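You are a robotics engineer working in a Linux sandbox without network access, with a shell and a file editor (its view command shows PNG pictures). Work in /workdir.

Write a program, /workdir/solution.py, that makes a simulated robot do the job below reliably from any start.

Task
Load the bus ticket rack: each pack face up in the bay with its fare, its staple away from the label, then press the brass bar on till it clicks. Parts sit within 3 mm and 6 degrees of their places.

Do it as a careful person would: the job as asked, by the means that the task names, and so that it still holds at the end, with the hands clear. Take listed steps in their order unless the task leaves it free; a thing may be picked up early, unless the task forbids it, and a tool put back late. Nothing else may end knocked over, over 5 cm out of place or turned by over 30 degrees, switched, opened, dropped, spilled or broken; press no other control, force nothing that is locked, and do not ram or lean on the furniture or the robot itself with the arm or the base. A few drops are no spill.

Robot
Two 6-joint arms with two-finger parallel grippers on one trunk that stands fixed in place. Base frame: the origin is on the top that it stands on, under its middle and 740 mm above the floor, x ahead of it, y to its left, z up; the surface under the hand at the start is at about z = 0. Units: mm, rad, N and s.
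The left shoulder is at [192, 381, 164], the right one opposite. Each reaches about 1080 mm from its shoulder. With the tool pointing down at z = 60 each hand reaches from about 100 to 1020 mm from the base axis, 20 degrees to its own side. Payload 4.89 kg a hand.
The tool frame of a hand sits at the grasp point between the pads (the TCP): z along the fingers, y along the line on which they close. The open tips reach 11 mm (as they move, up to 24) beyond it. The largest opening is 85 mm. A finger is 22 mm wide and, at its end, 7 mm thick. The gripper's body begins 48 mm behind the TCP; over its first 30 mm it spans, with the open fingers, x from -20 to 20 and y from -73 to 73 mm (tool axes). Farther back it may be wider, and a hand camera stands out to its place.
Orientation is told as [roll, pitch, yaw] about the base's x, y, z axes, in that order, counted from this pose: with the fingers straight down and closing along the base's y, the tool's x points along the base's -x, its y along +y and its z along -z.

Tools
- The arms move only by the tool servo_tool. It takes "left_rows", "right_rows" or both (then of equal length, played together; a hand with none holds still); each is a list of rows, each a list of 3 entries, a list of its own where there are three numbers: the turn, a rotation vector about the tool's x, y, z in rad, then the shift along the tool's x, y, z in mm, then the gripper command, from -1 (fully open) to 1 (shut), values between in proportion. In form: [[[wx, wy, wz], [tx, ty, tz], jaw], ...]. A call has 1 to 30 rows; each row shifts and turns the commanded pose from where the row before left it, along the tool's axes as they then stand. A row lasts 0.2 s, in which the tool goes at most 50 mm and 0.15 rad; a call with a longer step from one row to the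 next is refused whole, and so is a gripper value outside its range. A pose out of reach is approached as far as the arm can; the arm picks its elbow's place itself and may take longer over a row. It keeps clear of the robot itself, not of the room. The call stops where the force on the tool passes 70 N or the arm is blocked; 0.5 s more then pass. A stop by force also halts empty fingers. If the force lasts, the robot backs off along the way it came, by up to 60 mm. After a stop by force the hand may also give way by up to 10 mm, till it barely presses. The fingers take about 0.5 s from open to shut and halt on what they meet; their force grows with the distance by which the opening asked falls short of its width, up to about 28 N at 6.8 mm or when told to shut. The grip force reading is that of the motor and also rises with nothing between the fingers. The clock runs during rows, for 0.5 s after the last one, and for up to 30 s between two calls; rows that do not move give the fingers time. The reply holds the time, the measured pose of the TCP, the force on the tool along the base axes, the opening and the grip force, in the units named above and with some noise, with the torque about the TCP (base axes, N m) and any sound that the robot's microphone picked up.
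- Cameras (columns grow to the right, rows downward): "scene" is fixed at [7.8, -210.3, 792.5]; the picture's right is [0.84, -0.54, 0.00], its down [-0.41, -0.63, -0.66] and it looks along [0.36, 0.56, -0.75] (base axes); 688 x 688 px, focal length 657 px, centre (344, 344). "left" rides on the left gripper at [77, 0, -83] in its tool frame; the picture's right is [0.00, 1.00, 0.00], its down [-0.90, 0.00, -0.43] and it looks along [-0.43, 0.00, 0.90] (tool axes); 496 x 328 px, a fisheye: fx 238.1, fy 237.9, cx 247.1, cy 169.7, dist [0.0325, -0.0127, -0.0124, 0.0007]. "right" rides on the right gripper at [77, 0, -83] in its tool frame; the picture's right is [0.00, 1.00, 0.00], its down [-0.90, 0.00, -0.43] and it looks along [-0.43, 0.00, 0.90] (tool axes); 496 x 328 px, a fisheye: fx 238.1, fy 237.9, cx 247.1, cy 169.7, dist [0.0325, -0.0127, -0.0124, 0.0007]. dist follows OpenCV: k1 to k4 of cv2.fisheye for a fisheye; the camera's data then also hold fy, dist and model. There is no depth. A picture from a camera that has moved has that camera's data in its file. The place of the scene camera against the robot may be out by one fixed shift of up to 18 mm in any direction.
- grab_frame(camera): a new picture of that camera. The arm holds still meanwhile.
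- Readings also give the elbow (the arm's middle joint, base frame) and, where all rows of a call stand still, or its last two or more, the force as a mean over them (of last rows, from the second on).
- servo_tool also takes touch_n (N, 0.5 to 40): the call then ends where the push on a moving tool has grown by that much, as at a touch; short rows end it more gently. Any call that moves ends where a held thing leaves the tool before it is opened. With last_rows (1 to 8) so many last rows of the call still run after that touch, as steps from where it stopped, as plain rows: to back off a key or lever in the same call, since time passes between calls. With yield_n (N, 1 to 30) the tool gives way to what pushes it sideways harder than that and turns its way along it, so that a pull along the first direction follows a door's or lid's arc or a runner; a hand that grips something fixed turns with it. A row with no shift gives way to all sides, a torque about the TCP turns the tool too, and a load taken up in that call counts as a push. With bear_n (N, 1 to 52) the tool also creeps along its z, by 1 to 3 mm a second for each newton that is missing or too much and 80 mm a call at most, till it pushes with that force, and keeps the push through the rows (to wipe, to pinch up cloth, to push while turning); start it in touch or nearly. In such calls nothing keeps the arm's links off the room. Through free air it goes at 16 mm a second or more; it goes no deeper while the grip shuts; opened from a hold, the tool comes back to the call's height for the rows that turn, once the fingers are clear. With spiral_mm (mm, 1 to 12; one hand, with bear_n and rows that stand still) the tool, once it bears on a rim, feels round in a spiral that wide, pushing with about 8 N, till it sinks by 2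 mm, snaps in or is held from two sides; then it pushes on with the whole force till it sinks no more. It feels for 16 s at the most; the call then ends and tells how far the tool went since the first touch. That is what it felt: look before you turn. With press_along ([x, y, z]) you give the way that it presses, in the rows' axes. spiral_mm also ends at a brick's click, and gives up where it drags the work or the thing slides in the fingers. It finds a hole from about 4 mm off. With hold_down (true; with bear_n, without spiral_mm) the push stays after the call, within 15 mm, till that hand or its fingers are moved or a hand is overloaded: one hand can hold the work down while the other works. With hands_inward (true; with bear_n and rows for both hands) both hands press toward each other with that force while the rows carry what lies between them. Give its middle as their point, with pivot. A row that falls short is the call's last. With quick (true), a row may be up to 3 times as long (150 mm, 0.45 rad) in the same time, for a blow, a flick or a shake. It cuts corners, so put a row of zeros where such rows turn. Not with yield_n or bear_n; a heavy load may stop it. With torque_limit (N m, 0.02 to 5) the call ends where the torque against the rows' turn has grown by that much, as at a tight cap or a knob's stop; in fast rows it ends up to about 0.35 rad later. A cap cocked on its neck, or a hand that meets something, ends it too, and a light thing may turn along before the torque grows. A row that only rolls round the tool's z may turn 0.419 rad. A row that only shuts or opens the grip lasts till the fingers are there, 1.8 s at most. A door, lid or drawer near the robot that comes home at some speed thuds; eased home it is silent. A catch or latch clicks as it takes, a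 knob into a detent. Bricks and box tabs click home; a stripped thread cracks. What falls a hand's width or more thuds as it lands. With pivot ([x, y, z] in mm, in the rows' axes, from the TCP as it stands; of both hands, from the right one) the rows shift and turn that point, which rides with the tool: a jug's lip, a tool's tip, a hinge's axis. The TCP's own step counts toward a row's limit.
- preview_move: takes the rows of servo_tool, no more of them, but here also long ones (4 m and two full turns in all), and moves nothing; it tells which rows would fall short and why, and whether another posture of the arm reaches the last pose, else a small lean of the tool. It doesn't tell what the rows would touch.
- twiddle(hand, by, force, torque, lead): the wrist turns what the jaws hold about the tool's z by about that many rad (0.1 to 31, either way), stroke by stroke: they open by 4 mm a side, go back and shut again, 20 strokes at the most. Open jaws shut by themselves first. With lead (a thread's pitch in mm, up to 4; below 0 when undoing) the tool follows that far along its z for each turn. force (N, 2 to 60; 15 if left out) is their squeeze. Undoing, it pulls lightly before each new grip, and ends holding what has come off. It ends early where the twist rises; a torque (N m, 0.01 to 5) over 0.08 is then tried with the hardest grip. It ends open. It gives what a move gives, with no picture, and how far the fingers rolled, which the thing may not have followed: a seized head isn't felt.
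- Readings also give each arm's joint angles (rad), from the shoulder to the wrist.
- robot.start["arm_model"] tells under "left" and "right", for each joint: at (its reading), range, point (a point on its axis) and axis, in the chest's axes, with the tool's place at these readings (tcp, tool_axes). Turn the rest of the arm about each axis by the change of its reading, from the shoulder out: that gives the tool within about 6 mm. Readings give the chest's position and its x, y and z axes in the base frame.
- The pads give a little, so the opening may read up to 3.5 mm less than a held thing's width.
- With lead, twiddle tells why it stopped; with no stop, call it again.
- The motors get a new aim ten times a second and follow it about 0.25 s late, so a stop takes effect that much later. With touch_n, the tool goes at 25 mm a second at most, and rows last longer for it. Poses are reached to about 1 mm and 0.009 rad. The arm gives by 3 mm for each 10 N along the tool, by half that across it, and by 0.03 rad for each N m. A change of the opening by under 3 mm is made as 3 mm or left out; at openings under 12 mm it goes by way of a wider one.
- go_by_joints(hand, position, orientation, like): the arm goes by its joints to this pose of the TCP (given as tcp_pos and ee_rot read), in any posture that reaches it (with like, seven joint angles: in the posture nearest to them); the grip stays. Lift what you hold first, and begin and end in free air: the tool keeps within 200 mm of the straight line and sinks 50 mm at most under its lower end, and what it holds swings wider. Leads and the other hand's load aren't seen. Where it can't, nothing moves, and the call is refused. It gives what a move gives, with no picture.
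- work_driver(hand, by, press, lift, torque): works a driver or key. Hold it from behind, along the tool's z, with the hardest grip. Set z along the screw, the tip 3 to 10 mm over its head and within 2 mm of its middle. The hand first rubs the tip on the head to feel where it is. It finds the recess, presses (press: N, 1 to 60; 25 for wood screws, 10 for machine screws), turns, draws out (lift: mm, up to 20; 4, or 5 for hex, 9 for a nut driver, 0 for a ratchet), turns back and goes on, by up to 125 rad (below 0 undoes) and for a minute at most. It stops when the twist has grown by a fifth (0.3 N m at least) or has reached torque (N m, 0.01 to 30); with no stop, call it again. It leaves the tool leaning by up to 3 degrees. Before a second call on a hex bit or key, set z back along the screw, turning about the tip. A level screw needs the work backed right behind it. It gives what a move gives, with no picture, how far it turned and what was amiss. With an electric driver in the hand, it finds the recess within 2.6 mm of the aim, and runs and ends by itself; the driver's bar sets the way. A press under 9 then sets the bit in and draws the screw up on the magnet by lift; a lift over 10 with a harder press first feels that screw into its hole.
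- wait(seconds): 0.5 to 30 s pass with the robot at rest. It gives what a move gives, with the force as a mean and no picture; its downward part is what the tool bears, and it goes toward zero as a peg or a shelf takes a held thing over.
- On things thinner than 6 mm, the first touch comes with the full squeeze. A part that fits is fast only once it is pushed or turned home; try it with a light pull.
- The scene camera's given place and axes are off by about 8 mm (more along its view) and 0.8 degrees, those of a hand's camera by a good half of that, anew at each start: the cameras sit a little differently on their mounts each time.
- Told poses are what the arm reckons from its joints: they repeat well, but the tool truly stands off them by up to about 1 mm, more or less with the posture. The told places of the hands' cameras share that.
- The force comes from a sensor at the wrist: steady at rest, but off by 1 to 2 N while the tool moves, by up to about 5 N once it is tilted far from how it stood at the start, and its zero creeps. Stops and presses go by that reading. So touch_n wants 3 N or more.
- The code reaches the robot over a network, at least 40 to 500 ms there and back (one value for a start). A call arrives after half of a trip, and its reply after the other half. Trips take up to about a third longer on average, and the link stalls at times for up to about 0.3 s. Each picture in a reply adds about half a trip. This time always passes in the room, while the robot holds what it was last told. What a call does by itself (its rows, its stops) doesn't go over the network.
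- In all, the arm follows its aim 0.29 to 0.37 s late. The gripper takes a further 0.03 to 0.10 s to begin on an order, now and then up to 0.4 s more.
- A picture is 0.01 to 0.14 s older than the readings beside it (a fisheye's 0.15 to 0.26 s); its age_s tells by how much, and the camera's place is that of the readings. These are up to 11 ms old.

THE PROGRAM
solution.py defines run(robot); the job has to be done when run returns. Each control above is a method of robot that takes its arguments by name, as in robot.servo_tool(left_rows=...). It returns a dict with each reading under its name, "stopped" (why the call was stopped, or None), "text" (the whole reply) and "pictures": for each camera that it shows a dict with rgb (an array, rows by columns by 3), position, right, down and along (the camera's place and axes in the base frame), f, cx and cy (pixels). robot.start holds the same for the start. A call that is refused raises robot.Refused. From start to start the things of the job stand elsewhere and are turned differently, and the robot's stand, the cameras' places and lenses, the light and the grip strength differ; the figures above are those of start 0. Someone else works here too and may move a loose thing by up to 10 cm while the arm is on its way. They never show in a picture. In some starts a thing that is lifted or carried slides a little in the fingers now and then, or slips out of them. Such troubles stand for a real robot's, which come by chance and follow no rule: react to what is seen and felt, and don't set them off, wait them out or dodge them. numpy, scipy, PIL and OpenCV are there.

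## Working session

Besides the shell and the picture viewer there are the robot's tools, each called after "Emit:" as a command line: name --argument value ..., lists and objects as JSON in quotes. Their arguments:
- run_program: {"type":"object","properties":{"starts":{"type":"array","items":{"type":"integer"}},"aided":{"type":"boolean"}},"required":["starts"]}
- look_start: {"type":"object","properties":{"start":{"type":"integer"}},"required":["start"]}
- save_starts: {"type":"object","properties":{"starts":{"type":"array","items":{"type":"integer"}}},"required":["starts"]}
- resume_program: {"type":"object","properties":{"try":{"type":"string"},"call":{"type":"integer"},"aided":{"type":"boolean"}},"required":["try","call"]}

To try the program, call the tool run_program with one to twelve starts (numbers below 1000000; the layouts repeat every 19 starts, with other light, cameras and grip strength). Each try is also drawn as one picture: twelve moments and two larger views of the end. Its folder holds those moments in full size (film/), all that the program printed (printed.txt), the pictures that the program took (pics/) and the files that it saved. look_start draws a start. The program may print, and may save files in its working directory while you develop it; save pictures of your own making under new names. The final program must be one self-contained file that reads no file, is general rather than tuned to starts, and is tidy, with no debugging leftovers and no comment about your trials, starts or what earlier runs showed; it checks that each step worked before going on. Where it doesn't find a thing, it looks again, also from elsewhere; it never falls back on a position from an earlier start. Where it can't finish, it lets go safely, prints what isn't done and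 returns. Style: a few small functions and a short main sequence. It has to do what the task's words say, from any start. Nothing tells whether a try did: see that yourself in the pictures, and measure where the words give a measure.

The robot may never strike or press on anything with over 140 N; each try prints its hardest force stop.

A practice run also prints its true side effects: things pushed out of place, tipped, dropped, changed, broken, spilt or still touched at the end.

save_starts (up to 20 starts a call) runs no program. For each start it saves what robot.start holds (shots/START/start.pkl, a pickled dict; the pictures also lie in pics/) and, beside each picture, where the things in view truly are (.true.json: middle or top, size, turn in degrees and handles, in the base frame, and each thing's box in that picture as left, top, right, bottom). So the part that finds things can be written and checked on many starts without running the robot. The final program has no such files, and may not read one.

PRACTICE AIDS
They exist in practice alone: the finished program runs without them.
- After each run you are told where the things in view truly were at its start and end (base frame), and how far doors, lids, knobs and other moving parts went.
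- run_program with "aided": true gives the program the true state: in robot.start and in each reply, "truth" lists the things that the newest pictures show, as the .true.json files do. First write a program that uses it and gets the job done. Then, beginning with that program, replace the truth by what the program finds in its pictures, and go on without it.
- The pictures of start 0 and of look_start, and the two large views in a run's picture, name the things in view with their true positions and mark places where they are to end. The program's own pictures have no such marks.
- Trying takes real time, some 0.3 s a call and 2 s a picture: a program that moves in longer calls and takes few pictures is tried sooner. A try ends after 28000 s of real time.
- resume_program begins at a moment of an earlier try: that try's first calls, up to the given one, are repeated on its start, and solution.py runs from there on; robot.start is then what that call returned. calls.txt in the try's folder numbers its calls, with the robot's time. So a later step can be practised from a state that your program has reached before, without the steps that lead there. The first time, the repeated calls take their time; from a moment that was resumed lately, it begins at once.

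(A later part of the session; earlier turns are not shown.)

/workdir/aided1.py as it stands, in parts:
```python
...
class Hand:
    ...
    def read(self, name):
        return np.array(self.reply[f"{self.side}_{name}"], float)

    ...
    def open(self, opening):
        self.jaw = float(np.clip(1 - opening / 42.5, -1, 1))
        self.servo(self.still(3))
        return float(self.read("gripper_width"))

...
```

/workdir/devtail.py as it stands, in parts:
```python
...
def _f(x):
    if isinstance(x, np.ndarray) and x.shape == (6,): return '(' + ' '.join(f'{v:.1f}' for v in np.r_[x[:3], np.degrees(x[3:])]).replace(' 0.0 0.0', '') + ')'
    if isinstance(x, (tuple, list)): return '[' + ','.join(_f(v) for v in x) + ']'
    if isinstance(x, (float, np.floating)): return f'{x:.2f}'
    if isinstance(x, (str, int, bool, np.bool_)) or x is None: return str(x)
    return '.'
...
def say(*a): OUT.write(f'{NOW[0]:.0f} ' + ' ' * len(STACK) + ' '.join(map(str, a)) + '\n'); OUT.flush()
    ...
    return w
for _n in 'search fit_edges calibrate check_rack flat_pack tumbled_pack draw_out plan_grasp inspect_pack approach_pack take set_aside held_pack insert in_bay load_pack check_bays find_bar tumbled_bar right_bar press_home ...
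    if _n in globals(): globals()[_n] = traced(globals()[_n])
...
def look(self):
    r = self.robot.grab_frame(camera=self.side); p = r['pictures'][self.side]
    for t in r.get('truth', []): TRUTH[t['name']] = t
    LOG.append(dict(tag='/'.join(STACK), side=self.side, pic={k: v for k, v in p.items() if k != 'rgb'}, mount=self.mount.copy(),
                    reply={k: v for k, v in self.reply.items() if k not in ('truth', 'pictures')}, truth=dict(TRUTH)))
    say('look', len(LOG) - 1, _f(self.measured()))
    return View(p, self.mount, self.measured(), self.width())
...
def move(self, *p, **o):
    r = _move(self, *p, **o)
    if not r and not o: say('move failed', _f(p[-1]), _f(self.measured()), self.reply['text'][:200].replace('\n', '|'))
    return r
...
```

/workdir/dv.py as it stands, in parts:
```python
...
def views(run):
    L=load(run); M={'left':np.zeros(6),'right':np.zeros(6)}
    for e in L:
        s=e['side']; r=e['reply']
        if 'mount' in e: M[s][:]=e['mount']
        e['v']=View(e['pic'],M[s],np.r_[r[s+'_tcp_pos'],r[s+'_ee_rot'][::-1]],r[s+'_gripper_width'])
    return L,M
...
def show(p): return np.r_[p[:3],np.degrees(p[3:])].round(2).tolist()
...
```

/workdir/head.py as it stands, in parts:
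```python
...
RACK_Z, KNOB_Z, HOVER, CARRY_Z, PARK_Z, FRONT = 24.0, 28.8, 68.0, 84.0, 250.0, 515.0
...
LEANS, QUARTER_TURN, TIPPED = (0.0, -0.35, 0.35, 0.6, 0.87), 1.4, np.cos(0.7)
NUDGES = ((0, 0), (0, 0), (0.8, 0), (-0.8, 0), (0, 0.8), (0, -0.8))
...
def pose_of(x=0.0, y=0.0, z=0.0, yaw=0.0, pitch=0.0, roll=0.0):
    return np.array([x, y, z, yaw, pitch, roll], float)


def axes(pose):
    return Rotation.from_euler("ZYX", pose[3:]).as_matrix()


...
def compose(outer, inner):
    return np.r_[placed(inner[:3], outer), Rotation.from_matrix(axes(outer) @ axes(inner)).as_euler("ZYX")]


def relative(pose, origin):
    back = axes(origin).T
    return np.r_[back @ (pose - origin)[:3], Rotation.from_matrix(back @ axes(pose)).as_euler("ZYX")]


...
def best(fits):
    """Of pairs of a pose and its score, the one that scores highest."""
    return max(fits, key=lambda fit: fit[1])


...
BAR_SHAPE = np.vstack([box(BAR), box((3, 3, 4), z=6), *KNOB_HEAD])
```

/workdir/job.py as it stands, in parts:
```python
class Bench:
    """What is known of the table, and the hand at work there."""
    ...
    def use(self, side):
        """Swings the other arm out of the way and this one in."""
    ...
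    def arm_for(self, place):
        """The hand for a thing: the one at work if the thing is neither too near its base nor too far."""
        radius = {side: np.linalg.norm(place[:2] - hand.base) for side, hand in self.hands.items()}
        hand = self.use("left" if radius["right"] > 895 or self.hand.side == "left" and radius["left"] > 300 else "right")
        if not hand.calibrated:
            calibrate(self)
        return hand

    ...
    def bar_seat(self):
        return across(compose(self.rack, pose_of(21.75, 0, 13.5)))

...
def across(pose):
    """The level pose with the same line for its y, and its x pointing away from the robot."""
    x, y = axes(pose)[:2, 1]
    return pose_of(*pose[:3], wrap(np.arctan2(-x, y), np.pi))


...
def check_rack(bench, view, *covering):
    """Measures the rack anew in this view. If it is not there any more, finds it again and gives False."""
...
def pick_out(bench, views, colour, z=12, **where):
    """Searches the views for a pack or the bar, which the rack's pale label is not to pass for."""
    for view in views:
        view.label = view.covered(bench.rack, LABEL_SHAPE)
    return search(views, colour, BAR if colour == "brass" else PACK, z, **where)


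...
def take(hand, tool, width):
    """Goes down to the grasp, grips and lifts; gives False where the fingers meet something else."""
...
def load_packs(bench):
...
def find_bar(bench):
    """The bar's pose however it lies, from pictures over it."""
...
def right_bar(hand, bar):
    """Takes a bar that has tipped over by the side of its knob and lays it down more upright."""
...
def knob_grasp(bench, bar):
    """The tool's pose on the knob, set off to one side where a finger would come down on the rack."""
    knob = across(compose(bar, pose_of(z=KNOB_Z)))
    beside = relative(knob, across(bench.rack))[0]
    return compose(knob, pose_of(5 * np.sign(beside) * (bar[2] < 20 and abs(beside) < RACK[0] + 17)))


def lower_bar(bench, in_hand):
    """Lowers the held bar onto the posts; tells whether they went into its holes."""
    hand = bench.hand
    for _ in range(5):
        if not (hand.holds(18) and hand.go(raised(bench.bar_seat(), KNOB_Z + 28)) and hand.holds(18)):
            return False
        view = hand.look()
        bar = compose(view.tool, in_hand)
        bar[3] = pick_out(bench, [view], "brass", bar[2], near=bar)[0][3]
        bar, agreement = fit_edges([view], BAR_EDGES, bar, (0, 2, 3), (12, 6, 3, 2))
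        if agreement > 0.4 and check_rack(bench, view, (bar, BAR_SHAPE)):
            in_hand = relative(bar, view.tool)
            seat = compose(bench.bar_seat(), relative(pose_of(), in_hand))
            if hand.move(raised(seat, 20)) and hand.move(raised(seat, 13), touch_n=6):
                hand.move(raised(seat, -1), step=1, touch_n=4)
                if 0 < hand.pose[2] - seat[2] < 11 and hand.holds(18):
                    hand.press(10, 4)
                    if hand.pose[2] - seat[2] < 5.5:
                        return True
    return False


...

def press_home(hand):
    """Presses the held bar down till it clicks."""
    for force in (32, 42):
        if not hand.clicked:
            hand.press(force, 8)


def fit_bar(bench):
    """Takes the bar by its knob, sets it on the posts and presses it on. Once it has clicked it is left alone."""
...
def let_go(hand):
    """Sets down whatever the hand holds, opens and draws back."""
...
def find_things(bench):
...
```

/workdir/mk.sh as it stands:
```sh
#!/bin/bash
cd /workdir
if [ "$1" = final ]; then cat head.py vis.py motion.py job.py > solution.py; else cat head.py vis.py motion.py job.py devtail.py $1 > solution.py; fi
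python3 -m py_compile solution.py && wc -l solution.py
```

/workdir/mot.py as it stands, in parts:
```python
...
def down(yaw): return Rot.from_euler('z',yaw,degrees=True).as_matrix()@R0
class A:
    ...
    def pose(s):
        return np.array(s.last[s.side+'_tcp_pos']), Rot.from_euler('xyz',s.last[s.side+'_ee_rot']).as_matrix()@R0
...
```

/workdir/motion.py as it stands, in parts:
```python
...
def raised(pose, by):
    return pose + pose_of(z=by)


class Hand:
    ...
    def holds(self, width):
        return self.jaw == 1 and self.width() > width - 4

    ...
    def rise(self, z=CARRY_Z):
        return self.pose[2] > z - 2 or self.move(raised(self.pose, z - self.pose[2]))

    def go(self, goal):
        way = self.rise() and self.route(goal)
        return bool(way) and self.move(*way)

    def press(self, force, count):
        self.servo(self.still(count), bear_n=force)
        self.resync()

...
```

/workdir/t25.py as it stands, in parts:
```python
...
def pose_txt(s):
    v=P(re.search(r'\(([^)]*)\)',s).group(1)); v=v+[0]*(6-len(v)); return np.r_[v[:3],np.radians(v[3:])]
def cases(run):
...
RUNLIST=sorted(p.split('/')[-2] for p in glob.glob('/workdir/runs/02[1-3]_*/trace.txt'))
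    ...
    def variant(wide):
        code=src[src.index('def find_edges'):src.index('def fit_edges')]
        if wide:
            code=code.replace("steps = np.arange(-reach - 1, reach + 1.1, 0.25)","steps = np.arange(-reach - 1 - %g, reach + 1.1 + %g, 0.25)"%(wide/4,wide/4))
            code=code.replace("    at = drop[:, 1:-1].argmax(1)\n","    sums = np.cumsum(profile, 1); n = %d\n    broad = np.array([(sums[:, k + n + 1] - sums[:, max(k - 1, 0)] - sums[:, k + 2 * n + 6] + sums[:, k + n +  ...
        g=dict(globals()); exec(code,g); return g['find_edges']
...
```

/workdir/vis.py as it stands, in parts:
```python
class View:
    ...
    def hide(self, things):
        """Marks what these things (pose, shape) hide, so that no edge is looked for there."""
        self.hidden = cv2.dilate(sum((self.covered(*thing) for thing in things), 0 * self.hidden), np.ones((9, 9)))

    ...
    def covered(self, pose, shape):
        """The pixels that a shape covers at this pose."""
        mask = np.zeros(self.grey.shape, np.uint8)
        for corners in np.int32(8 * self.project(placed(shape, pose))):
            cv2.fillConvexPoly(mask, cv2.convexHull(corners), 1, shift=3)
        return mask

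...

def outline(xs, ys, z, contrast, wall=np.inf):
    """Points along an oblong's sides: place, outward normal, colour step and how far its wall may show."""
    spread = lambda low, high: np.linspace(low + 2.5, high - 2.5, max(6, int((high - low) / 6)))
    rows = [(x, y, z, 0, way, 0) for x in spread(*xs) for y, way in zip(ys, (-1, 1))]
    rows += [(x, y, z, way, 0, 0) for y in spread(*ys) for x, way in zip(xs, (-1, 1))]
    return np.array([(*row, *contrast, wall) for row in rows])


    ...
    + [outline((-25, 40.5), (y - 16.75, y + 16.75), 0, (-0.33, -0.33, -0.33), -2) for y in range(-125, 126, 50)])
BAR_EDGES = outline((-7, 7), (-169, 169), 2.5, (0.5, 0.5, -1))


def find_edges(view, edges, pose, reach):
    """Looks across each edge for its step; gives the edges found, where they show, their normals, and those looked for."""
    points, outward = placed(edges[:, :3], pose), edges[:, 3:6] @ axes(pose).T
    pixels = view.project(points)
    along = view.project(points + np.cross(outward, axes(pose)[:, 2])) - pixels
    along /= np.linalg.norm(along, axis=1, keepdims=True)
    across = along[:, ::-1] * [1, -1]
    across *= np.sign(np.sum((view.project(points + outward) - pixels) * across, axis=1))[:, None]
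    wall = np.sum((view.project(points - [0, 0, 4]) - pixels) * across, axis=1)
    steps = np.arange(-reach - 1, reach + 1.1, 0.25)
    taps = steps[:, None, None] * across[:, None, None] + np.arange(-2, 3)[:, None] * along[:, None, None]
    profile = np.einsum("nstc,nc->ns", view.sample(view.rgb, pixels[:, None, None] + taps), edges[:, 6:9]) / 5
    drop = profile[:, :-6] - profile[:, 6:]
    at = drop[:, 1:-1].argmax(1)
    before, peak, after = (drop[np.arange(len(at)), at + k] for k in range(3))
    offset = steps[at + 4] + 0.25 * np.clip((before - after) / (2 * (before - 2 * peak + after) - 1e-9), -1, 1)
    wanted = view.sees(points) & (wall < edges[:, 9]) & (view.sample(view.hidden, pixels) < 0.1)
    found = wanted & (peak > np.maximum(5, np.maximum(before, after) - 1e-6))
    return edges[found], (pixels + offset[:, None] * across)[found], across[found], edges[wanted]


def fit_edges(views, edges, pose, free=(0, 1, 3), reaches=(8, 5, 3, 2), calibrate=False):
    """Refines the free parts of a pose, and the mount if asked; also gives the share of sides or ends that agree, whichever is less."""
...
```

```bash
cd /workdir && python3 - <<'E'
s=open('vis.py').read()
s=s.replace("self.hidden = cv2.dilate(sum((self.covered(*thing) for thing in things), 0 * self.hidden), np.ones((9, 9)))","self.hidden = cv2.dilate(sum((self.covered(*thing) for thing in things), 0 * self.hidden), np.ones((5, 5)))")
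a=s.index("def outline"); b=s.index("def find_edges")
s=s[:a]+'''def outline(xs, ys, z, contrast, wall=(-np.inf, np.inf), fewest=6):
    """Points along an oblong's sides: place, outward normal, colour step and how far the wall below may show."""
    spread = lambda low, high: np.linspace(low + 2.5, high - 2.5, max(fewest, int((high - low) / 6)))
    rows = [(x, y, z, 0, way, 0) for x in spread(*xs) for y, way in zip(ys, (-1, 1))]
    rows += [(x, y, z, way, 0, 0) for y in spread(*ys) for x, way in zip(xs, (-1, 1))]
    return np.array([(*row, *contrast, *wall) for row in rows])


RACK_EDGES = np.vstack([
    outline((-49, -28.45), (-155.4, 155.4), 0, (0.33, 0.33, 0.33)),
    outline((-51.7, 51.7), (-174, 174), 0, (1, -1, 0), (-np.inf, -0.5)),
    *(outline((-25, 40.5), (y - 16.75, y + 16.75), 0, (-0.33, -0.33, -0.33), (-np.inf, -2)) for y in range(-125, 126, 50))])
BAR_EDGES = np.vstack([outline((-7, 7), (-169, 169), z, (0.5, 0.5, -1), wall, 20)
                       for z, wall in ((2.5, (-np.inf, 0)), (-1.5, (0, np.inf)))])


'''+s[b:]
s=s.replace("(wall < edges[:, 9])","(edges[:, 9] < wall) & (wall < edges[:, 10])")
open('vis.py','w').write(s)
E
cat > t27.py <<'E'
from t25 import *
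import json
R=[]
for run in RUNLIST:
    _,B=cases(run); s=run[4:]
    for v,bar,side,rack in B:
        v.hide([]); o=[]
        for dz,dx in ((0,0),(4,0),(-4,0),(0,4),(0,-4)):
            g0=compose(v.tool,pose_of(dx,0,-KNOB_Z+dz)); g0[3]=bar[3]
            p,a=fit_edges([v],BAR_EDGES,g0,(0,2,3),(12,6,3,2)); r=relative(p,v.tool); o.append((r[0],r[2],np.degrees(r[3]),a))
        o=np.array(o); R.append(o[0]); print(s,'held',o[0].round(2),'spread',np.ptp(o,axis=0).round(2))
a=np.array(R); print(np.median(a,0).round(2),(1.48*np.median(np.abs(a-np.median(a,0)),0)).round(2))
for run in RUNLIST:
    L,M=views(run); T=open(f'/workdir/runs/{run}/trace.txt').read().split('\n'); looks=[]; s=run[4:]; n=0
    for l in T:
        w=l.split()
        if len(w)<2: continue
        if w[1]=='look' and L[int(w[2])]['tag'].endswith('find_bar'): looks.append(int(w[2]))
        if w[1]=='find_bar':
            old=pose_txt(l); vs=[L[i]['v'] for i in looks[-4:][:3]] if len(looks)==4 else [L[i]['v'] for i in looks[-3:]]; looks=[]; n+=1
            if n>3: continue
            g=pose_of(old[0]+2,old[1]+3,old[2]+2.5,old[3]+0.01)
            p,a=best(fit_edges(vs,BAR_EDGES,g+pose_of(roll=r),(0,1,2,3,5),(14,8,4,2)) for r in (0,0.1,-0.1)); d=p-old
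            s+=f' | z {p[2]:.1f} dx {d[0]:.1f} dy {d[1]:.1f} roll {np.degrees(p[5]):.1f} {a:.2f}'
    print(s)
E
time python3 t27.py
```

```text
start113 held [  0.08 -28.78  -0.37   0.85] spread [0.18 0.26 0.01 0.38]
start131 held [ -0.53 -28.3    0.09   0.81] spread [0.32 0.47 0.04 0.09]
start146 held [ -0.09 -28.61  -0.11   0.91] spread [4.59 6.51 0.13 0.3 ]
start57 held [ -0.74 -29.06  -0.2    0.64] spread [0.12 0.18 0.03 0.01]
start71 held [ -0.24 -28.75   0.28   0.91] spread [0.01 0.   0.01 0.01]
start158 held [  0.71 -28.84  -0.09   0.91] spread [0.11 0.13 0.   0.02]
start159 held [  0.86 -29.25   0.2    0.5 ] spread [0.02 0.03 0.01 0.  ]
start160 held [ -0.16 -28.86  -0.13   0.72] spread [0.26 0.31 0.02 0.4 ]
start161 held [-3.100e-01 -2.897e+01 -2.000e-02  5.000e-01] spread [0.13 0.19 0.   0.  ]
start161 held [ -0.71 -27.88   0.09   0.5 ] spread [0.16 0.25 0.01 0.07]
start162 held [  0.37 -29.21   0.41   0.78] spread [0.01 0.01 0.01 0.01]
start163 held [  0.09 -28.01   0.05   0.81] spread [0.02 0.02 0.02 0.01]
start163 held [ -0.05 -28.17   0.05   0.8 ] spread [0.17 0.23 0.02 0.02]
start164 held [ -1.74 -28.59  -0.72   0.92] spread [0.01 0.02 0.01 0.  ]
start165 held [  0.18 -28.89   0.21   0.78] spread [0.04 0.05 0.   0.08]
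start166 held [  0.57 -29.46  -0.47   0.5 ] spread [0.03 0.04 0.01 0.  ]
start167 held [ -0.08 -28.52   0.06   0.75] spread [0.16 0.26 0.01 0.42]
start168 held [ -0.2  -28.33  -0.2    0.8 ] spread [0.03 0.05 0.   0.01]
start169 held [  0.22 -28.3    0.06   0.84] spread [0.59 0.83 0.03 0.34]
start170 held [ -0.85 -28.73  -0.34   0.79] spread [0.03 0.02 0.02 0.01]
start171 held [ -0.05 -28.76   0.05   0.76] spread [0.19 0.27 0.03 0.01]
start172 held [  0.16 -27.99  -0.05   0.94] spread [0.01 0.   0.   0.02]
start173 held [ -0.43 -28.89   0.12   0.95] spread [0.01 0.   0.01 0.01]
start173 held [ -4.17 -25.91  -0.93   0.5 ] spread [4.74 7.14 0.09 0.46]
start173 held [ -1.49 -29.36  -0.03   0.96] spread [0.01 0.01 0.01 0.  ]
start173 held [  0.99 -32.98   1.22   0.88] spread [5.71 8.46 0.14 0.43]
start173 held [  0.95 -33.1    1.3    0.92] spread [5.45 8.2  0.21 0.43]
start173 held [  0.7  -32.98   1.47   0.82] spread [0.04 0.06 0.   0.  ]
start173 held [  0.24 -29.07   0.03   0.89] spread [0.01 0.01 0.   0.  ]
start174 held [  0.33 -29.03  -0.32   0.92] spread [0.01 0.   0.01 0.  ]
start175 held [ -0.2  -27.96  -0.16   0.68] spread [0.84 1.21 0.   0.37]
start176 held [ -0.13 -28.73   0.22   0.91] spread [0.01 0.01 0.01 0.  ]
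start177 held [-2.000e-02 -2.856e+01  1.600e-01  9.600e-01] spread [0.01 0.01 0.01 0.02]
start178 held [  0.23 -28.95  -0.26   0.5 ] spread [0.02 0.03 0.01 0.  ]
start179 held [ -0.1  -29.11   0.1    0.5 ] spread [0.21 0.29 0.01 0.03]
start179 held [ -0.35 -28.54   0.1    0.91] spread [0.01 0.02 0.01 0.03]
start180 held [  0.81 -29.91  -0.31   0.5 ] spread [0.16 0.21 0.01 0.  ]
start181 held [  3.44 -29.09   0.1    0.81] spread [0.02 0.03 0.   0.01]
[ -0.05 -28.81   0.05   0.81] [0.44 0.42 0.24 0.14]
start113 | z 2.5 dx 0.5 dy 0.1 roll 0.2 0.79 | z 37.0 dx 0.5 dy 0.6 roll -0.2 0.61
start131 | z 2.1 dx 0.5 dy 0.2 roll -0.1 0.71 | z 36.8 dx 0.5 dy 0.3 roll -0.1 0.54
start146 | z 1.9 dx 0.3 dy -0.2 roll 0.4 0.71 | z 36.8 dx 0.4 dy 0.0 roll 0.3 0.55
start57 | z 2.2 dx 0.7 dy 0.3 roll 0.4 0.77 | z 2.4 dx 0.4 dy 0.4 roll 0.3 0.85 | z 36.6 dx 0.5 dy 0.1 roll 0.3 0.59
start68
start71 | z 2.5 dx 0.4 dy 0.2 roll -0.1 0.83 | z 37.1 dx 0.4 dy 0.2 roll -0.2 0.65
start158 | z 2.2 dx 0.4 dy -0.1 roll 0.1 0.71 | z 36.8 dx 0.2 dy 0.4 roll -0.2 0.61
start159 | z 2.3 dx 0.4 dy 0.0 roll 0.2 0.74 | z 37.0 dx 0.5 dy 0.3 roll -0.0 0.63
start160 | z 1.8 dx 0.4 dy 0.2 roll 0.2 0.80 | z 36.9 dx 0.5 dy 0.3 roll 0.1 0.65
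start161 | z 2.4 dx 0.6 dy -0.1 roll 0.2 0.78 | z 36.9 dx 0.3 dy 0.8 roll -0.2 0.62
start162 | z 2.3 dx 0.4 dy -0.1 roll 0.1 0.74 | z 36.8 dx 0.5 dy 0.2 roll -0.1 0.59
start163 | z 1.9 dx 0.7 dy 0.2 roll 0.0 0.81 | z 36.9 dx 0.7 dy 0.5 roll 0.1 0.60
start164 | z 2.4 dx 0.4 dy 0.1 roll -0.0 0.83 | z 2.4 dx 0.3 dy 0.0 roll 0.0 0.79 | z 36.8 dx 0.4 dy -0.2 roll 0.2 0.64
start165 | z 2.1 dx 0.5 dy 0.0 roll 0.2 0.76 | z 36.7 dx 0.5 dy -0.3 roll 0.2 0.62
start166 | z 2.2 dx 0.5 dy 0.0 roll 0.2 0.75 | z 36.7 dx 0.5 dy 0.3 roll -0.1 0.60
start167 | z 2.5 dx 0.4 dy 0.0 roll -0.1 0.82 | z 36.8 dx 0.5 dy 0.1 roll -0.1 0.60
start168 | z 2.5 dx 0.5 dy 0.1 roll 0.2 0.84 | z 37.1 dx 0.5 dy 0.4 roll 0.0 0.65
start169 | z 2.4 dx 0.3 dy -0.1 roll 0.0 0.82 | z 36.9 dx 0.5 dy 0.1 roll 0.1 0.58
start170 | z 2.2 dx 0.5 dy 0.0 roll 0.2 0.80 | z 36.7 dx 0.5 dy 0.2 roll 0.1 0.65
start171 | z 2.5 dx 0.6 dy 0.3 roll 0.0 0.79 | z 37.1 dx 0.5 dy 0.4 roll -0.1 0.58
start172 | z 2.5 dx 0.4 dy -0.1 roll -0.1 0.81 | z 37.0 dx 0.6 dy -0.0 roll 0.1 0.60
start173 | z 2.4 dx 0.4 dy 0.0 roll -0.2 0.78 | z 42.5 dx 0.4 dy 0.5 roll 1.6 0.66 | z 42.6 dx 0.4 dy 0.6 roll 1.6 0.67
start174 | z 2.5 dx 0.3 dy -0.1 roll 0.2 0.70 | z 37.1 dx 0.3 dy 0.4 roll 0.2 0.61
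start175 | z 2.6 dx 0.4 dy 0.2 roll -0.1 0.80 | z 37.2 dx 0.4 dy 0.4 roll -0.1 0.65
start176 | z 2.3 dx 0.4 dy 0.0 roll 0.0 0.82 | z 36.9 dx 0.4 dy 0.2 roll -0.1 0.61
start177 | z 2.5 dx 0.4 dy 0.0 roll 0.0 0.83 | z 36.7 dx 0.3 dy 0.9 roll -0.3 0.64
start178 | z 2.5 dx 0.5 dy 0.1 roll 0.1 0.81 | z 37.0 dx 0.4 dy 0.0 roll 0.2 0.65
start179 | z 1.9 dx 0.4 dy 0.1 roll -0.0 0.71 | z 36.6 dx 0.5 dy -0.0 roll 0.0 0.68
start180 | z 2.1 dx 0.5 dy 0.2 roll 0.1 0.76 | z 37.0 dx 0.4 dy 0.1 roll 0.2 0.62
start181 | z 2.4 dx 0.6 dy -0.1 roll 0.1 0.79 | z 37.0 dx 0.5 dy 0.3 roll 0.1 0.66
real	2m23.393s
user	2m23.785s
sys	0m1.425s
```

```bash
cd /workdir && cp bak/vis_022.py vis.py && python3 - <<'E'
s=open('vis.py').read()
s=s.replace("0 * self.hidden), np.ones((9, 9)))","0 * self.hidden), np.ones((5, 5)))")
s=s.replace("def outline(xs, ys, z, contrast, wall=np.inf):","def outline(xs, ys, z, contrast, wall=np.inf, fewest=6):")
s=s.replace("max(6, int((high - low) / 6))","max(fewest, int((high - low) / 6))")
s=s.replace("BAR_EDGES = outline((-7, 7), (-169, 169), 2.5, (0.5, 0.5, -1))\n","""BAR_EDGES = outline((-7, 7), (-169, 169), 2.5, (0.5, 0.5, -1))
# In the hand the bar shows its near wall too, and only its ends tell how far off it is.
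HELD_BAR_EDGES = outline((-9.5, 7), (-169, 169), 2.5, (0.5, 0.5, -1), fewest=20)
""")
open('vis.py','w').write(s)
E
cat > t27.py <<'E'
from t25 import *
R=[]
for run in RUNLIST:
    _,B=cases(run); s=run[4:]
    for v,bar,side,rack in B:
        v.hide([]); o=[]
        for dz,dx in ((0,0),(4,0),(-4,0),(0,4),(0,-4)):
            g0=compose(v.tool,pose_of(dx,0,-KNOB_Z+dz)); g0[3]=bar[3]
            p,a=best(fit_edges([v],HELD_BAR_EDGES,raised(g0,k),(0,1,2,3),(12,6,3,2)) for k in (0,-5,5)); r=relative(p,v.tool); o.append((r[0],r[1],r[2],np.degrees(r[3]),a))
        o=np.array(o); R.append(o[0]); print(s,'held',o[0].round(2).tolist(),'spread',np.ptp(o,axis=0).round(1).tolist(), 'racky', relative(pose_of(*rack[:3]),v.tool)[1].round(1))
a=np.array(R); print(np.median(a,0).round(2),(1.48*np.median(np.abs(a-np.median(a,0)),0)).round(2))
E
time python3 t27.py
```

```text
start113 held [-0.3, 0.96, -28.34, -0.36, 0.86] spread [0.0, 0.0, 0.0, 0.0, 0.0] racky 0.9
start131 held [-0.51, -0.2, -28.33, 0.06, 0.78] spread [0.0, 0.0, 0.0, 0.0, 0.0] racky 0.1
start146 held [0.01, 0.2, -28.69, -0.1, 0.89] spread [2.0, 5.0, 3.0, 0.0, 0.0] racky -0.1
start57 held [-0.63, 0.58, -29.08, -0.14, 0.63] spread [0.1, 0.0, 0.0, 0.1, 0.0] racky 0.3
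start71 held [-0.26, -0.5, -28.74, 0.27, 0.89] spread [0.0, 0.0, 0.0, 0.0, 0.0] racky 0.1
start158 held [0.68, 0.32, -28.81, -0.1, 0.92] spread [0.0, 0.0, 0.0, 0.0, 0.0] racky 0.3
start159 held [0.3, -1.33, -28.54, 0.22, 0.88] spread [0.0, 0.0, 0.0, 0.0, 0.0] racky -0.2
start160 held [-0.57, 1.01, -28.42, -0.14, 0.83] spread [0.0, 0.0, 0.0, 0.0, 0.0] racky -0.2
start161 held [-1.23, 2.32, -27.5, -0.02, 0.87] spread [0.0, 0.0, 0.0, 0.0, 0.0] racky 0.8
start161 held [-1.06, 1.21, -27.28, 0.08, 0.85] spread [0.0, 0.0, 0.0, 0.0, 0.0] racky -0.1
start162 held [0.42, -0.14, -29.21, 0.39, 0.75] spread [0.0, 0.0, 0.0, 0.0, 0.0] racky 0.4
start163 held [0.11, 0.32, -28.03, 0.05, 0.8] spread [0.0, 0.0, 0.0, 0.0, 0.0] racky -0.7
start163 held [-0.11, 0.63, -28.18, 0.04, 0.82] spread [0.0, 0.0, 0.0, 0.0, 0.0] racky 0.4
start164 held [-1.68, -0.31, -28.6, -0.7, 0.89] spread [0.0, 0.0, 0.0, 0.0, 0.0] racky -0.1
start165 held [0.47, 0.89, -29.29, 0.22, 0.89] spread [0.0, 0.0, 0.0, 0.0, 0.0] racky -0.0
start166 held [-0.16, 1.52, -28.6, -0.45, 0.76] spread [0.0, 0.0, 0.0, 0.0, 0.0] racky 0.5
start167 held [0.31, 0.96, -29.0, 0.06, 0.89] spread [0.0, 0.0, 0.0, 0.0, 0.0] racky 0.1
start168 held [-0.08, -0.29, -28.33, -0.21, 0.75] spread [0.0, 0.0, 0.0, 0.0, 0.0] racky 0.4
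start169 held [0.15, -0.81, -28.03, 0.08, 0.81] spread [0.0, 0.0, 0.0, 0.0, 0.0] racky 0.4
start170 held [-0.79, 0.22, -28.78, -0.34, 0.75] spread [0.0, 0.0, 0.0, 0.0, 0.0] racky 0.4
start171 held [-0.16, -0.56, -28.64, 0.12, 0.77] spread [0.0, 0.0, 0.0, 0.0, 0.0] racky -0.3
start172 held [0.21, 0.31, -28.0, -0.05, 0.92] spread [0.0, 0.0, 0.0, 0.0, 0.0] racky 0.9
start173 held [-0.36, 0.08, -28.92, 0.11, 0.94] spread [0.0, 0.0, 0.0, 0.0, 0.0] racky -0.8
start173 held [-1.73, 5.16, -29.31, -0.87, 0.92] spread [0.0, 0.0, 0.0, 0.0, 0.0] racky -0.0
start173 held [-1.42, -0.22, -29.34, -0.03, 0.92] spread [0.0, 0.0, 0.0, 0.0, 0.0] racky -0.6
start173 held [-1.64, -6.11, -28.56, 1.2, 0.89] spread [0.0, 0.0, 0.0, 0.0, 0.0] racky -0.1
start173 held [-1.7, -5.98, -28.81, 1.4, 0.85] spread [0.0, 0.0, 0.0, 0.0, 0.0] racky -0.0
start173 held [-2.11, -6.93, -28.39, 1.6, 0.76] spread [0.0, 0.0, 0.0, 0.0, 0.0] racky -0.0
start173 held [0.3, 0.03, -29.1, 0.04, 0.89] spread [0.0, 0.0, 0.0, 0.0, 0.0] racky -0.5
start174 held [0.39, 0.37, -29.04, -0.32, 0.89] spread [0.0, 0.0, 0.0, 0.0, 0.0] racky -0.6
start175 held [0.19, 1.07, -28.47, -0.15, 0.85] spread [0.0, 0.0, 0.0, 0.0, 0.0] racky 0.6
start176 held [0.05, -0.5, -28.78, 0.23, 0.88] spread [0.0, 0.0, 0.0, 0.0, 0.0] racky -0.6
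start177 held [-0.01, -0.08, -28.58, 0.16, 0.94] spread [0.0, 0.0, 0.0, 0.0, 0.0] racky 0.8
start178 held [-0.16, 1.21, -28.36, -0.28, 0.86] spread [0.0, 0.0, 0.0, 0.0, 0.0] racky 0.8
start179 held [-0.55, 1.17, -28.44, 0.11, 0.86] spread [0.0, 0.0, 0.0, 0.0, 0.0] racky -0.7
start179 held [-0.33, 0.2, -28.55, 0.11, 0.87] spread [0.0, 0.0, 0.0, 0.0, 0.0] racky 0.0
start180 held [0.09, 1.69, -28.91, -0.31, 0.83] spread [0.0, 0.0, 0.0, 0.0, 0.0] racky 0.3
start181 held [3.18, 0.9, -28.69, 0.08, 0.8] spread [0.0, 0.0, 0.0, 0.0, 0.0] racky 0.5
[ -0.16   0.26 -28.6    0.04   0.86] [0.59 0.99 0.38 0.26 0.05]
real	1m15.854s
user	1m14.994s
sys	0m0.511s
```

```bash
cd /workdir && sed -i 's/best(fit_edges(\[v\],HELD_BAR_EDGES,raised(g0,k),(0,1,2,3),(12,6,3,2)) for k in (0,-5,5))/best(fit_edges([v],HELD_BAR_EDGES,g0+pose_of(z=k,roll=q,yaw=0.7*q),(0,2,3,5),(12,6,3,2)) for k in (0,-5) for q in (0,-0.04,0.04))/; s/o.append((r\[0\],r\[1\],r\[2\]/o.append((r[0],np.degrees(r[5]),r[2]/' t27.py && time python3 t27.py | cut -c1-100
```

```text
start113 held [-0.3, 0.22, -28.34, -0.17, 0.88] spread [0.0, 0.1, 0.0, 0.1, 0.0] racky 0.9
start131 held [-0.55, -0.06, -28.32, 0.01, 0.78] spread [0.1, 0.3, 0.0, 0.2, 0.0] racky 0.1
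start146 held [-0.0, 0.05, -28.68, -0.07, 0.89] spread [0.0, 0.0, 0.0, 0.0, 0.0] racky -0.1
start57 held [-0.68, 0.12, -29.08, -0.08, 0.64] spread [0.1, 0.1, 0.0, 0.1, 0.0] racky 0.3
start71 held [-0.29, -0.11, -28.74, 0.2, 0.9] spread [0.0, 0.0, 0.0, 0.0, 0.0] racky 0.1
start158 held [0.66, 0.05, -28.8, -0.04, 0.93] spread [0.0, 0.1, 0.0, 0.1, 0.0] racky 0.3
start159 held [0.3, -0.3, -28.56, -0.01, 0.88] spread [0.0, 0.0, 0.0, 0.0, 0.0] racky -0.2
start160 held [-0.56, 0.23, -28.42, 0.04, 0.85] spread [0.0, 0.1, 0.0, 0.1, 0.0] racky -0.2
start161 held [-1.23, 0.52, -27.51, 0.35, 0.88] spread [2.5, 1.4, 3.7, 0.9, 0.0] racky 0.8
start161 held [-1.08, 0.26, -27.27, 0.26, 0.85] spread [0.0, 0.1, 0.0, 0.1, 0.0] racky -0.1
start162 held [0.44, -0.03, -29.21, 0.36, 0.75] spread [2.4, 1.2, 3.4, 0.8, 0.0] racky 0.4
start163 held [0.11, 0.07, -28.02, 0.1, 0.82] spread [0.0, 0.0, 0.0, 0.0, 0.0] racky -0.7
start163 held [-0.13, 0.14, -28.18, 0.13, 0.8] spread [0.0, 0.0, 0.0, 0.0, 0.0] racky 0.4
start164 held [-1.66, -0.07, -28.61, -0.75, 0.88] spread [0.0, 0.0, 0.0, 0.0, 0.0] racky -0.1
start165 held [0.45, 0.2, -29.29, 0.35, 0.89] spread [0.0, 0.0, 0.0, 0.0, 0.0] racky -0.0
start166 held [-0.14, 0.31, -28.61, -0.2, 0.79] spread [0.0, 0.0, 0.0, 0.0, 0.0] racky 0.5
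start167 held [0.3, 0.21, -28.99, 0.2, 0.9] spread [2.5, 1.3, 3.8, 0.9, 0.0] racky 0.1
start168 held [-0.11, -0.07, -28.32, -0.27, 0.74] spread [2.6, 1.4, 3.9, 1.0, 0.1] racky 0.4
start169 held [0.15, -0.18, -28.05, -0.05, 0.81] spread [2.4, 1.3, 3.6, 0.9, 0.1] racky 0.4
start170 held [-0.78, 0.06, -28.78, -0.3, 0.76] spread [2.5, 1.3, 3.5, 0.9, 0.1] racky 0.4
start171 held [-0.18, -0.13, -28.66, 0.02, 0.77] spread [2.6, 1.3, 3.7, 1.0, 0.1] racky -0.3
start172 held [0.24, 0.07, -28.01, 0.0, 0.92] spread [0.0, 0.1, 0.0, 0.0, 0.0] racky 0.9
start173 held [-0.36, 0.02, -28.93, 0.12, 0.94] spread [0.0, 0.0, 0.0, 0.0, 0.0] racky -0.8
start173 held [-1.74, 1.24, -29.43, -0.03, 0.93] spread [0.0, 0.0, 0.0, 0.0, 0.0] racky -0.0
start173 held [-1.41, -0.06, -29.34, -0.07, 0.93] spread [0.0, 0.0, 0.0, 0.0, 0.0] racky -0.6
start173 held [-1.67, -1.47, -28.73, 0.28, 0.9] spread [0.0, 0.0, 0.0, 0.0, 0.0] racky -0.1
start173 held [-1.64, -1.43, -28.95, 0.44, 0.9] spread [0.0, 0.0, 0.0, 0.0, 0.0] racky -0.0
start173 held [-2.0, -1.66, -28.59, 0.5, 0.81] spread [0.0, 0.0, 0.0, 0.0, 0.0] racky -0.0
start173 held [0.3, 0.01, -29.09, 0.04, 0.89] spread [0.0, 0.0, 0.0, 0.0, 0.0] racky -0.5
start174 held [0.39, 0.09, -29.04, -0.25, 0.9] spread [2.5, 1.3, 3.7, 0.9, 0.0] racky -0.6
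start175 held [0.21, 0.24, -28.46, 0.0, 0.84] spread [2.5, 1.3, 3.6, 0.9, 0.0] racky 0.6
start176 held [0.04, -0.12, -28.77, 0.15, 0.89] spread [2.5, 2.8, 4.0, 1.7, 0.0] racky -0.6
start177 held [-0.02, -0.01, -28.58, 0.15, 0.94] spread [0.0, 0.1, 0.0, 0.1, 0.0] racky 0.8
start178 held [-0.2, 0.26, -28.34, -0.08, 0.86] spread [0.0, 0.0, 0.0, 0.0, 0.0] racky 0.8
start179 held [-0.6, 0.28, -28.4, 0.31, 0.89] spread [0.0, 0.1, 0.0, 0.1, 0.0] racky -0.7
start179 held [-0.33, 0.05, -28.55, 0.15, 0.86] spread [0.0, 0.1, 0.0, 0.1, 0.0] racky 0.0
start180 held [0.1, 0.37, -28.95, -0.05, 0.81] spread [0.0, 0.1, 0.0, 0.1, 0.0] racky 0.3
start181 held [3.13, 0.22, -28.68, 0.24, 0.82] spread [0.0, 0.0, 0.0, 0.0, 0.0] racky 0.5
[ -0.16   0.05 -28.63   0.03   0.88] [0.62 0.24 0.44 0.17 0.05]
real	1m33.778s
user	1m32.806s
sys	0m0.609s
```

```bash
cd /workdir && cp bak/vis_022.py vis.py && python3 - <<'E'
s=open('vis.py').read()
s=s.replace("0 * self.hidden), np.ones((9, 9)))","0 * self.hidden), np.ones((5, 5)))")
s=s.replace("BAR_EDGES = outline((-7, 7), (-169, 169), 2.5, (0.5, 0.5, -1))\n","""BRASS_STEP = (0.5, 0.5, -1)
BAR_EDGES = outline((-7, 7), (-169, 169), 2.5, BRASS_STEP)
# In the hand the bar shows its near wall too. Only its ends, looked for beside the holes, tell how far off it is.
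HELD_BAR_EDGES = np.array(
    [(7 * way, y, z, way, 0, 0, *BRASS_STEP, np.inf) for way, z in ((1, 2.5), (-1, -1.5)) for y in range(-165, 166, 6)]
    + [(x, 169 * way, 2.5, 0, way, 0, *BRASS_STEP, np.inf) for way in (-1, 1) for x in (-5, -4.5, 4.5, 5) * 5])
""")
open('vis.py','w').write(s)
E
time python3 t27.py | cut -c1-100
```

```text
start113 held [-0.19, 0.22, -28.38, -0.16, 0.9] spread [0.0, 0.1, 0.0, 0.1, 0.0] racky 0.9
start131 held [-0.55, -0.03, -28.31, 0.07, 0.81] spread [2.4, 1.1, 3.4, 0.8, 0.0] racky 0.1
start146 held [-0.05, 0.02, -28.73, -0.1, 0.91] spread [0.0, 0.0, 0.0, 0.0, 0.0] racky -0.1
start57 held [-0.62, 0.11, -29.16, -0.1, 0.66] spread [2.5, 1.3, 3.6, 0.9, 0.0] racky 0.3
start71 held [-0.24, -0.12, -28.74, 0.19, 0.92] spread [0.0, 0.0, 0.0, 0.0, 0.0] racky 0.1
start158 held [0.7, 0.05, -28.84, -0.05, 0.92] spread [0.0, 0.1, 0.0, 0.1, 0.0] racky 0.3
start159 held [0.36, -0.3, -28.62, -0.02, 0.9] spread [0.1, 0.0, 0.1, 0.0, 0.0] racky -0.2
start160 held [-0.45, 0.2, -28.47, 0.02, 0.91] spread [0.0, 0.1, 0.0, 0.1, 0.0] racky -0.2
start161 held [-1.28, 0.51, -27.54, 0.34, 0.92] spread [0.0, 0.1, 0.0, 0.1, 0.0] racky 0.8
start161 held [-1.13, 0.27, -27.26, 0.26, 0.9] spread [0.0, 0.1, 0.0, 0.1, 0.0] racky -0.1
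start162 held [0.41, -0.03, -29.21, 0.37, 0.77] spread [0.0, 0.0, 0.0, 0.0, 0.0] racky 0.4
start163 held [0.14, 0.11, -28.08, 0.12, 0.84] spread [0.1, 0.0, 0.1, 0.0, 0.0] racky -0.7
start163 held [0.1, 0.14, -28.35, 0.15, 0.84] spread [0.1, 0.0, 0.1, 0.0, 0.0] racky 0.4
start164 held [-1.72, -0.08, -28.6, -0.77, 0.92] spread [0.0, 0.0, 0.0, 0.0, 0.0] racky -0.1
start165 held [0.5, 0.2, -29.37, 0.36, 0.91] spread [0.0, 0.0, 0.0, 0.0, 0.0] racky -0.0
start166 held [-0.06, 0.3, -28.63, -0.24, 0.78] spread [0.0, 0.0, 0.0, 0.0, 0.0] racky 0.5
start167 held [0.26, 0.21, -29.04, 0.2, 0.93] spread [2.3, 1.2, 3.4, 0.9, 0.0] racky 0.1
start168 held [-0.22, -0.05, -28.3, -0.22, 0.81] spread [0.0, 0.1, 0.0, 0.1, 0.0] racky 0.4
start169 held [0.06, -0.2, -28.09, -0.06, 0.84] spread [0.1, 0.3, 0.0, 0.2, 0.0] racky 0.4
start170 held [-0.83, 0.05, -28.74, -0.3, 0.8] spread [0.0, 0.1, 0.0, 0.0, 0.0] racky 0.4
start171 held [-0.09, -0.1, -28.68, 0.02, 0.81] spread [0.1, 0.1, 0.0, 0.0, 0.0] racky -0.3
start172 held [0.15, 0.07, -28.02, 0.0, 0.92] spread [0.0, 0.0, 0.0, 0.0, 0.0] racky 0.9
start173 held [-0.37, 0.01, -28.98, 0.12, 0.94] spread [0.0, 0.0, 0.0, 0.0, 0.0] racky -0.8
start173 held [-1.7, 1.26, -29.57, 0.0, 0.97] spread [0.0, 0.0, 0.0, 0.0, 0.0] racky -0.0
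start173 held [-1.43, -0.06, -29.47, -0.06, 0.95] spread [2.5, 1.4, 3.9, 0.9, 0.0] racky -0.6
start173 held [-1.73, -1.49, -28.8, 0.25, 0.95] spread [0.0, 0.0, 0.0, 0.0, 0.0] racky -0.1
start173 held [-1.61, -1.44, -29.16, 0.37, 0.95] spread [0.0, 0.0, 0.0, 0.0, 0.0] racky -0.0
start173 held [-1.82, -1.68, -29.02, 0.38, 0.93] spread [0.0, 0.0, 0.0, 0.0, 0.0] racky -0.0
start173 held [0.23, -0.0, -29.05, 0.05, 0.91] spread [0.0, 0.0, 0.0, 0.0, 0.0] racky -0.5
start174 held [0.38, 0.06, -29.08, -0.26, 0.94] spread [0.0, 0.1, 0.0, 0.0, 0.0] racky -0.6
start175 held [0.16, 0.25, -28.46, 0.01, 0.88] spread [0.0, 0.1, 0.0, 0.1, 0.0] racky 0.6
start176 held [-0.08, -0.11, -28.8, 0.15, 0.9] spread [0.0, 0.0, 0.0, 0.0, 0.0] racky -0.6
start177 held [0.04, -0.01, -28.63, 0.16, 0.95] spread [0.0, 0.1, 0.0, 0.1, 0.0] racky 0.8
start178 held [-0.24, 0.25, -28.28, -0.08, 0.9] spread [0.0, 0.0, 0.0, 0.0, 0.0] racky 0.8
start179 held [-0.61, 0.28, -28.4, 0.31, 0.89] spread [0.0, 0.1, 0.0, 0.1, 0.0] racky -0.7
start179 held [-0.3, 0.02, -28.63, 0.13, 0.88] spread [0.1, 0.1, 0.1, 0.1, 0.0] racky 0.0
start180 held [0.11, 0.38, -28.95, -0.03, 0.86] spread [0.0, 0.1, 0.1, 0.0, 0.0] racky 0.3
start181 held [3.16, 0.2, -28.7, 0.25, 0.81] spread [0.0, 0.0, 0.0, 0.0, 0.0] racky 0.5
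[ -0.14   0.05 -28.69   0.04   0.9 ] [0.57 0.22 0.47 0.19 0.05]
real	1m31.315s
user	1m30.662s
sys	0m0.602s
```

```bash
cd /workdir && cat > t27.py <<'E'
from t25 import *
V={'one20':lambda v,g:fit_edges([v],HELD_BAR_EDGES,g,(0,2,3,5),(20,10,5,2)),
   'one16up':lambda v,g:fit_edges([v],HELD_BAR_EDGES,g+pose_of(-2,0,3),(0,2,3,5),(16,8,4,2)),
   'two':lambda v,g:best(fit_edges([v],HELD_BAR_EDGES,g+pose_of(z=k),(0,2,3,5),(18,10,5,2)) for k in (0,4))}
bad={k:[] for k in V}; n=0
for run in RUNLIST:
    _,B=cases(run); s=run[4:]
    for v,bar,side,rack in B:
        v.hide([]); g=compose(v.tool,pose_of(0,0,-KNOB_Z)); g[3]=bar[3]
        ref=best(fit_edges([v],HELD_BAR_EDGES,g+pose_of(z=k,roll=q,yaw=0.7*q),(0,2,3,5),(12,6,3,2)) for k in (0,-5) for q in (0,-0.04,0.04))[0]
        for dz,dx,q in ((0,0,0),(5,0,0),(-5,0,0),(0,5,0),(0,-5,0),(0,0,0.04),(0,0,-0.04),(-3,3,0.02),(3,-3,-0.02)):
            g0=g+pose_of(dx,0,dz,0.7*q+0.01,0,q); n+=1
            for k,f in V.items():
                p,a=f(v,g0); e=p-ref
                if abs(e[0])>0.5 or abs(e[3])>0.005: bad[k].append((s,dz,dx,q,round(e[0],1),round(a,2)))
print(n)
for k in V: print(k,len(bad[k]),[tuple(map(str,b)) for b in bad[k][:12]])
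E
time python3 t27.py
```

```text
342
one20 2 [('start146', '0', '0', '0.04', '2.1', '0.77'), ('start173', '-3', '3', '0.02', '1.0', '0.5')]
one16up 7 [('start146', '0', '-5', '0', '2.1', '0.76'), ('start146', '0', '0', '-0.04', '2.1', '0.77'), ('start146', '3', '-3', '-0.02', '2.1', '0.76'), ('start173', '-3', '3', '0.02', '1.0', '0.5'), ('start173', '0', '0', '0.04', '2.6', '0.75'), ('start173', '-3', '3', '0.02', '2.6', '0.75'), ('start176', '0', '5', '0', '2.0', '0.85')]
two 0 []
real	1m46.443s
user	1m47.133s
sys	0m1.003s
```

```bash
cd /workdir && python3 - <<'E'
s=open('job.py').read()
a=s.index("def lower_bar"); b=s.index("def press_home")
s=s[:a]+'''def held_bar(bench, view, in_hand):
    """The held bar's pose, as it may have slid or turned in the fingers, and how well its edges agree."""
    bar = compose(view.tool, in_hand)
    bar[3] = pick_out(bench, [view], "brass", bar[2], near=bar)[0][3]
    return best(fit_edges([view], HELD_BAR_EDGES, raised(bar, z), (0, 2, 3, 5), (18, 10, 5, 2)) for z in (0, 4))


def lower_bar(bench, in_hand):
    """Lowers the held bar onto the posts; tells whether both went into its holes."""
    hand = bench.hand
    for nudge in NUDGES:
        if not (hand.holds(18) and hand.go(raised(bench.bar_seat(), KNOB_Z + 28)) and hand.holds(18)):
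            return False
        view = hand.look()
        bar, agreement = held_bar(bench, view, in_hand)
        if agreement < 0.45 or not check_rack(bench, view, (bar, BAR_SHAPE)):
            continue
        in_hand = pose_of(*relative(bar, view.tool)[:4])
        seat = compose(compose(bench.bar_seat(), pose_of(*nudge)), relative(pose_of(), in_hand))
        if hand.move(raised(seat, 22)) and hand.move(raised(seat, 15), touch_n=6):
            hand.move(raised(seat, -1), step=1, touch_n=4)
            for _ in range(2):
                if 2 < hand.pose[2] - seat[2] < 11 and hand.holds(18):
                    hand.press(10, 4)
            if hand.pose[2] - seat[2] < 2.8 and hand.holds(18):
                return True
    return False


def on_posts(bench, bar):
    """Whether the bar lies over the posts with both ends down."""
    miss = relative(across(bar), bench.bar_seat())
    return axes(bar)[2, 2] > TIPPED and np.abs(miss[:3]).max() < 3 and abs(miss[3]) < 0.02


'''+s[b:]
open('job.py','w').write(s)
E
sed -i 's/find_bar tumbled_bar/find_bar held_bar tumbled_bar/' devtail.py
cat > x_bar2.py <<'E'
def experiment(robot):
    rng = np.random.default_rng(int(robot.start['pictures']['scene']['rgb'][::7, ::7].sum()))
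    bench = Bench(robot)
    find_things(bench)
    load_packs(bench)
    try:
        if rng.random() < 0.5:
            bench.use('left'); bench.arm_for(bench.places['brass'])
        for k in range(5):
            bar, hand = find_bar(bench), bench.hand
            say('K', k, hand.side, 'on_posts', on_posts(bench, bar), _f(relative(across(bar), bench.bar_seat())))
            if axes(bar)[2, 2] < TIPPED:
                bench.places['brass'] = right_bar(hand, bar); continue
            knob = knob_grasp(bench, bar)
            hand.go(raised(knob, 50))
            if take(hand, knob, 18) and lower_bar(bench, pose_of(*relative(bar, knob)[:3])) and k % 2 == 0:
                # leave it with one end off its post
                goal = hand.pose.copy(); hand.rise()
                way = rng.choice([-1, 1]); turn = rng.choice([-1, 1]) * rng.uniform(0.009, 0.02)
                goal = compose(goal, pose_of(way * turn * 160, 0, 0, turn))
                hand.move(raised(goal, 15)); hand.move(goal, step=1, touch_n=4); hand.press(8, 4)
                say('SKEW', way, turn, _f(hand.pose))
            let_go(hand)
            bench.places['brass'] = hand.pose
        fit_bar(bench)
        print('Done')
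    except Stuck as e:
        say('STUCK', e); print(e)
    let_go(bench.hand)
E
./mk.sh x_bar2.py
```

```text
1048 solution.py
```

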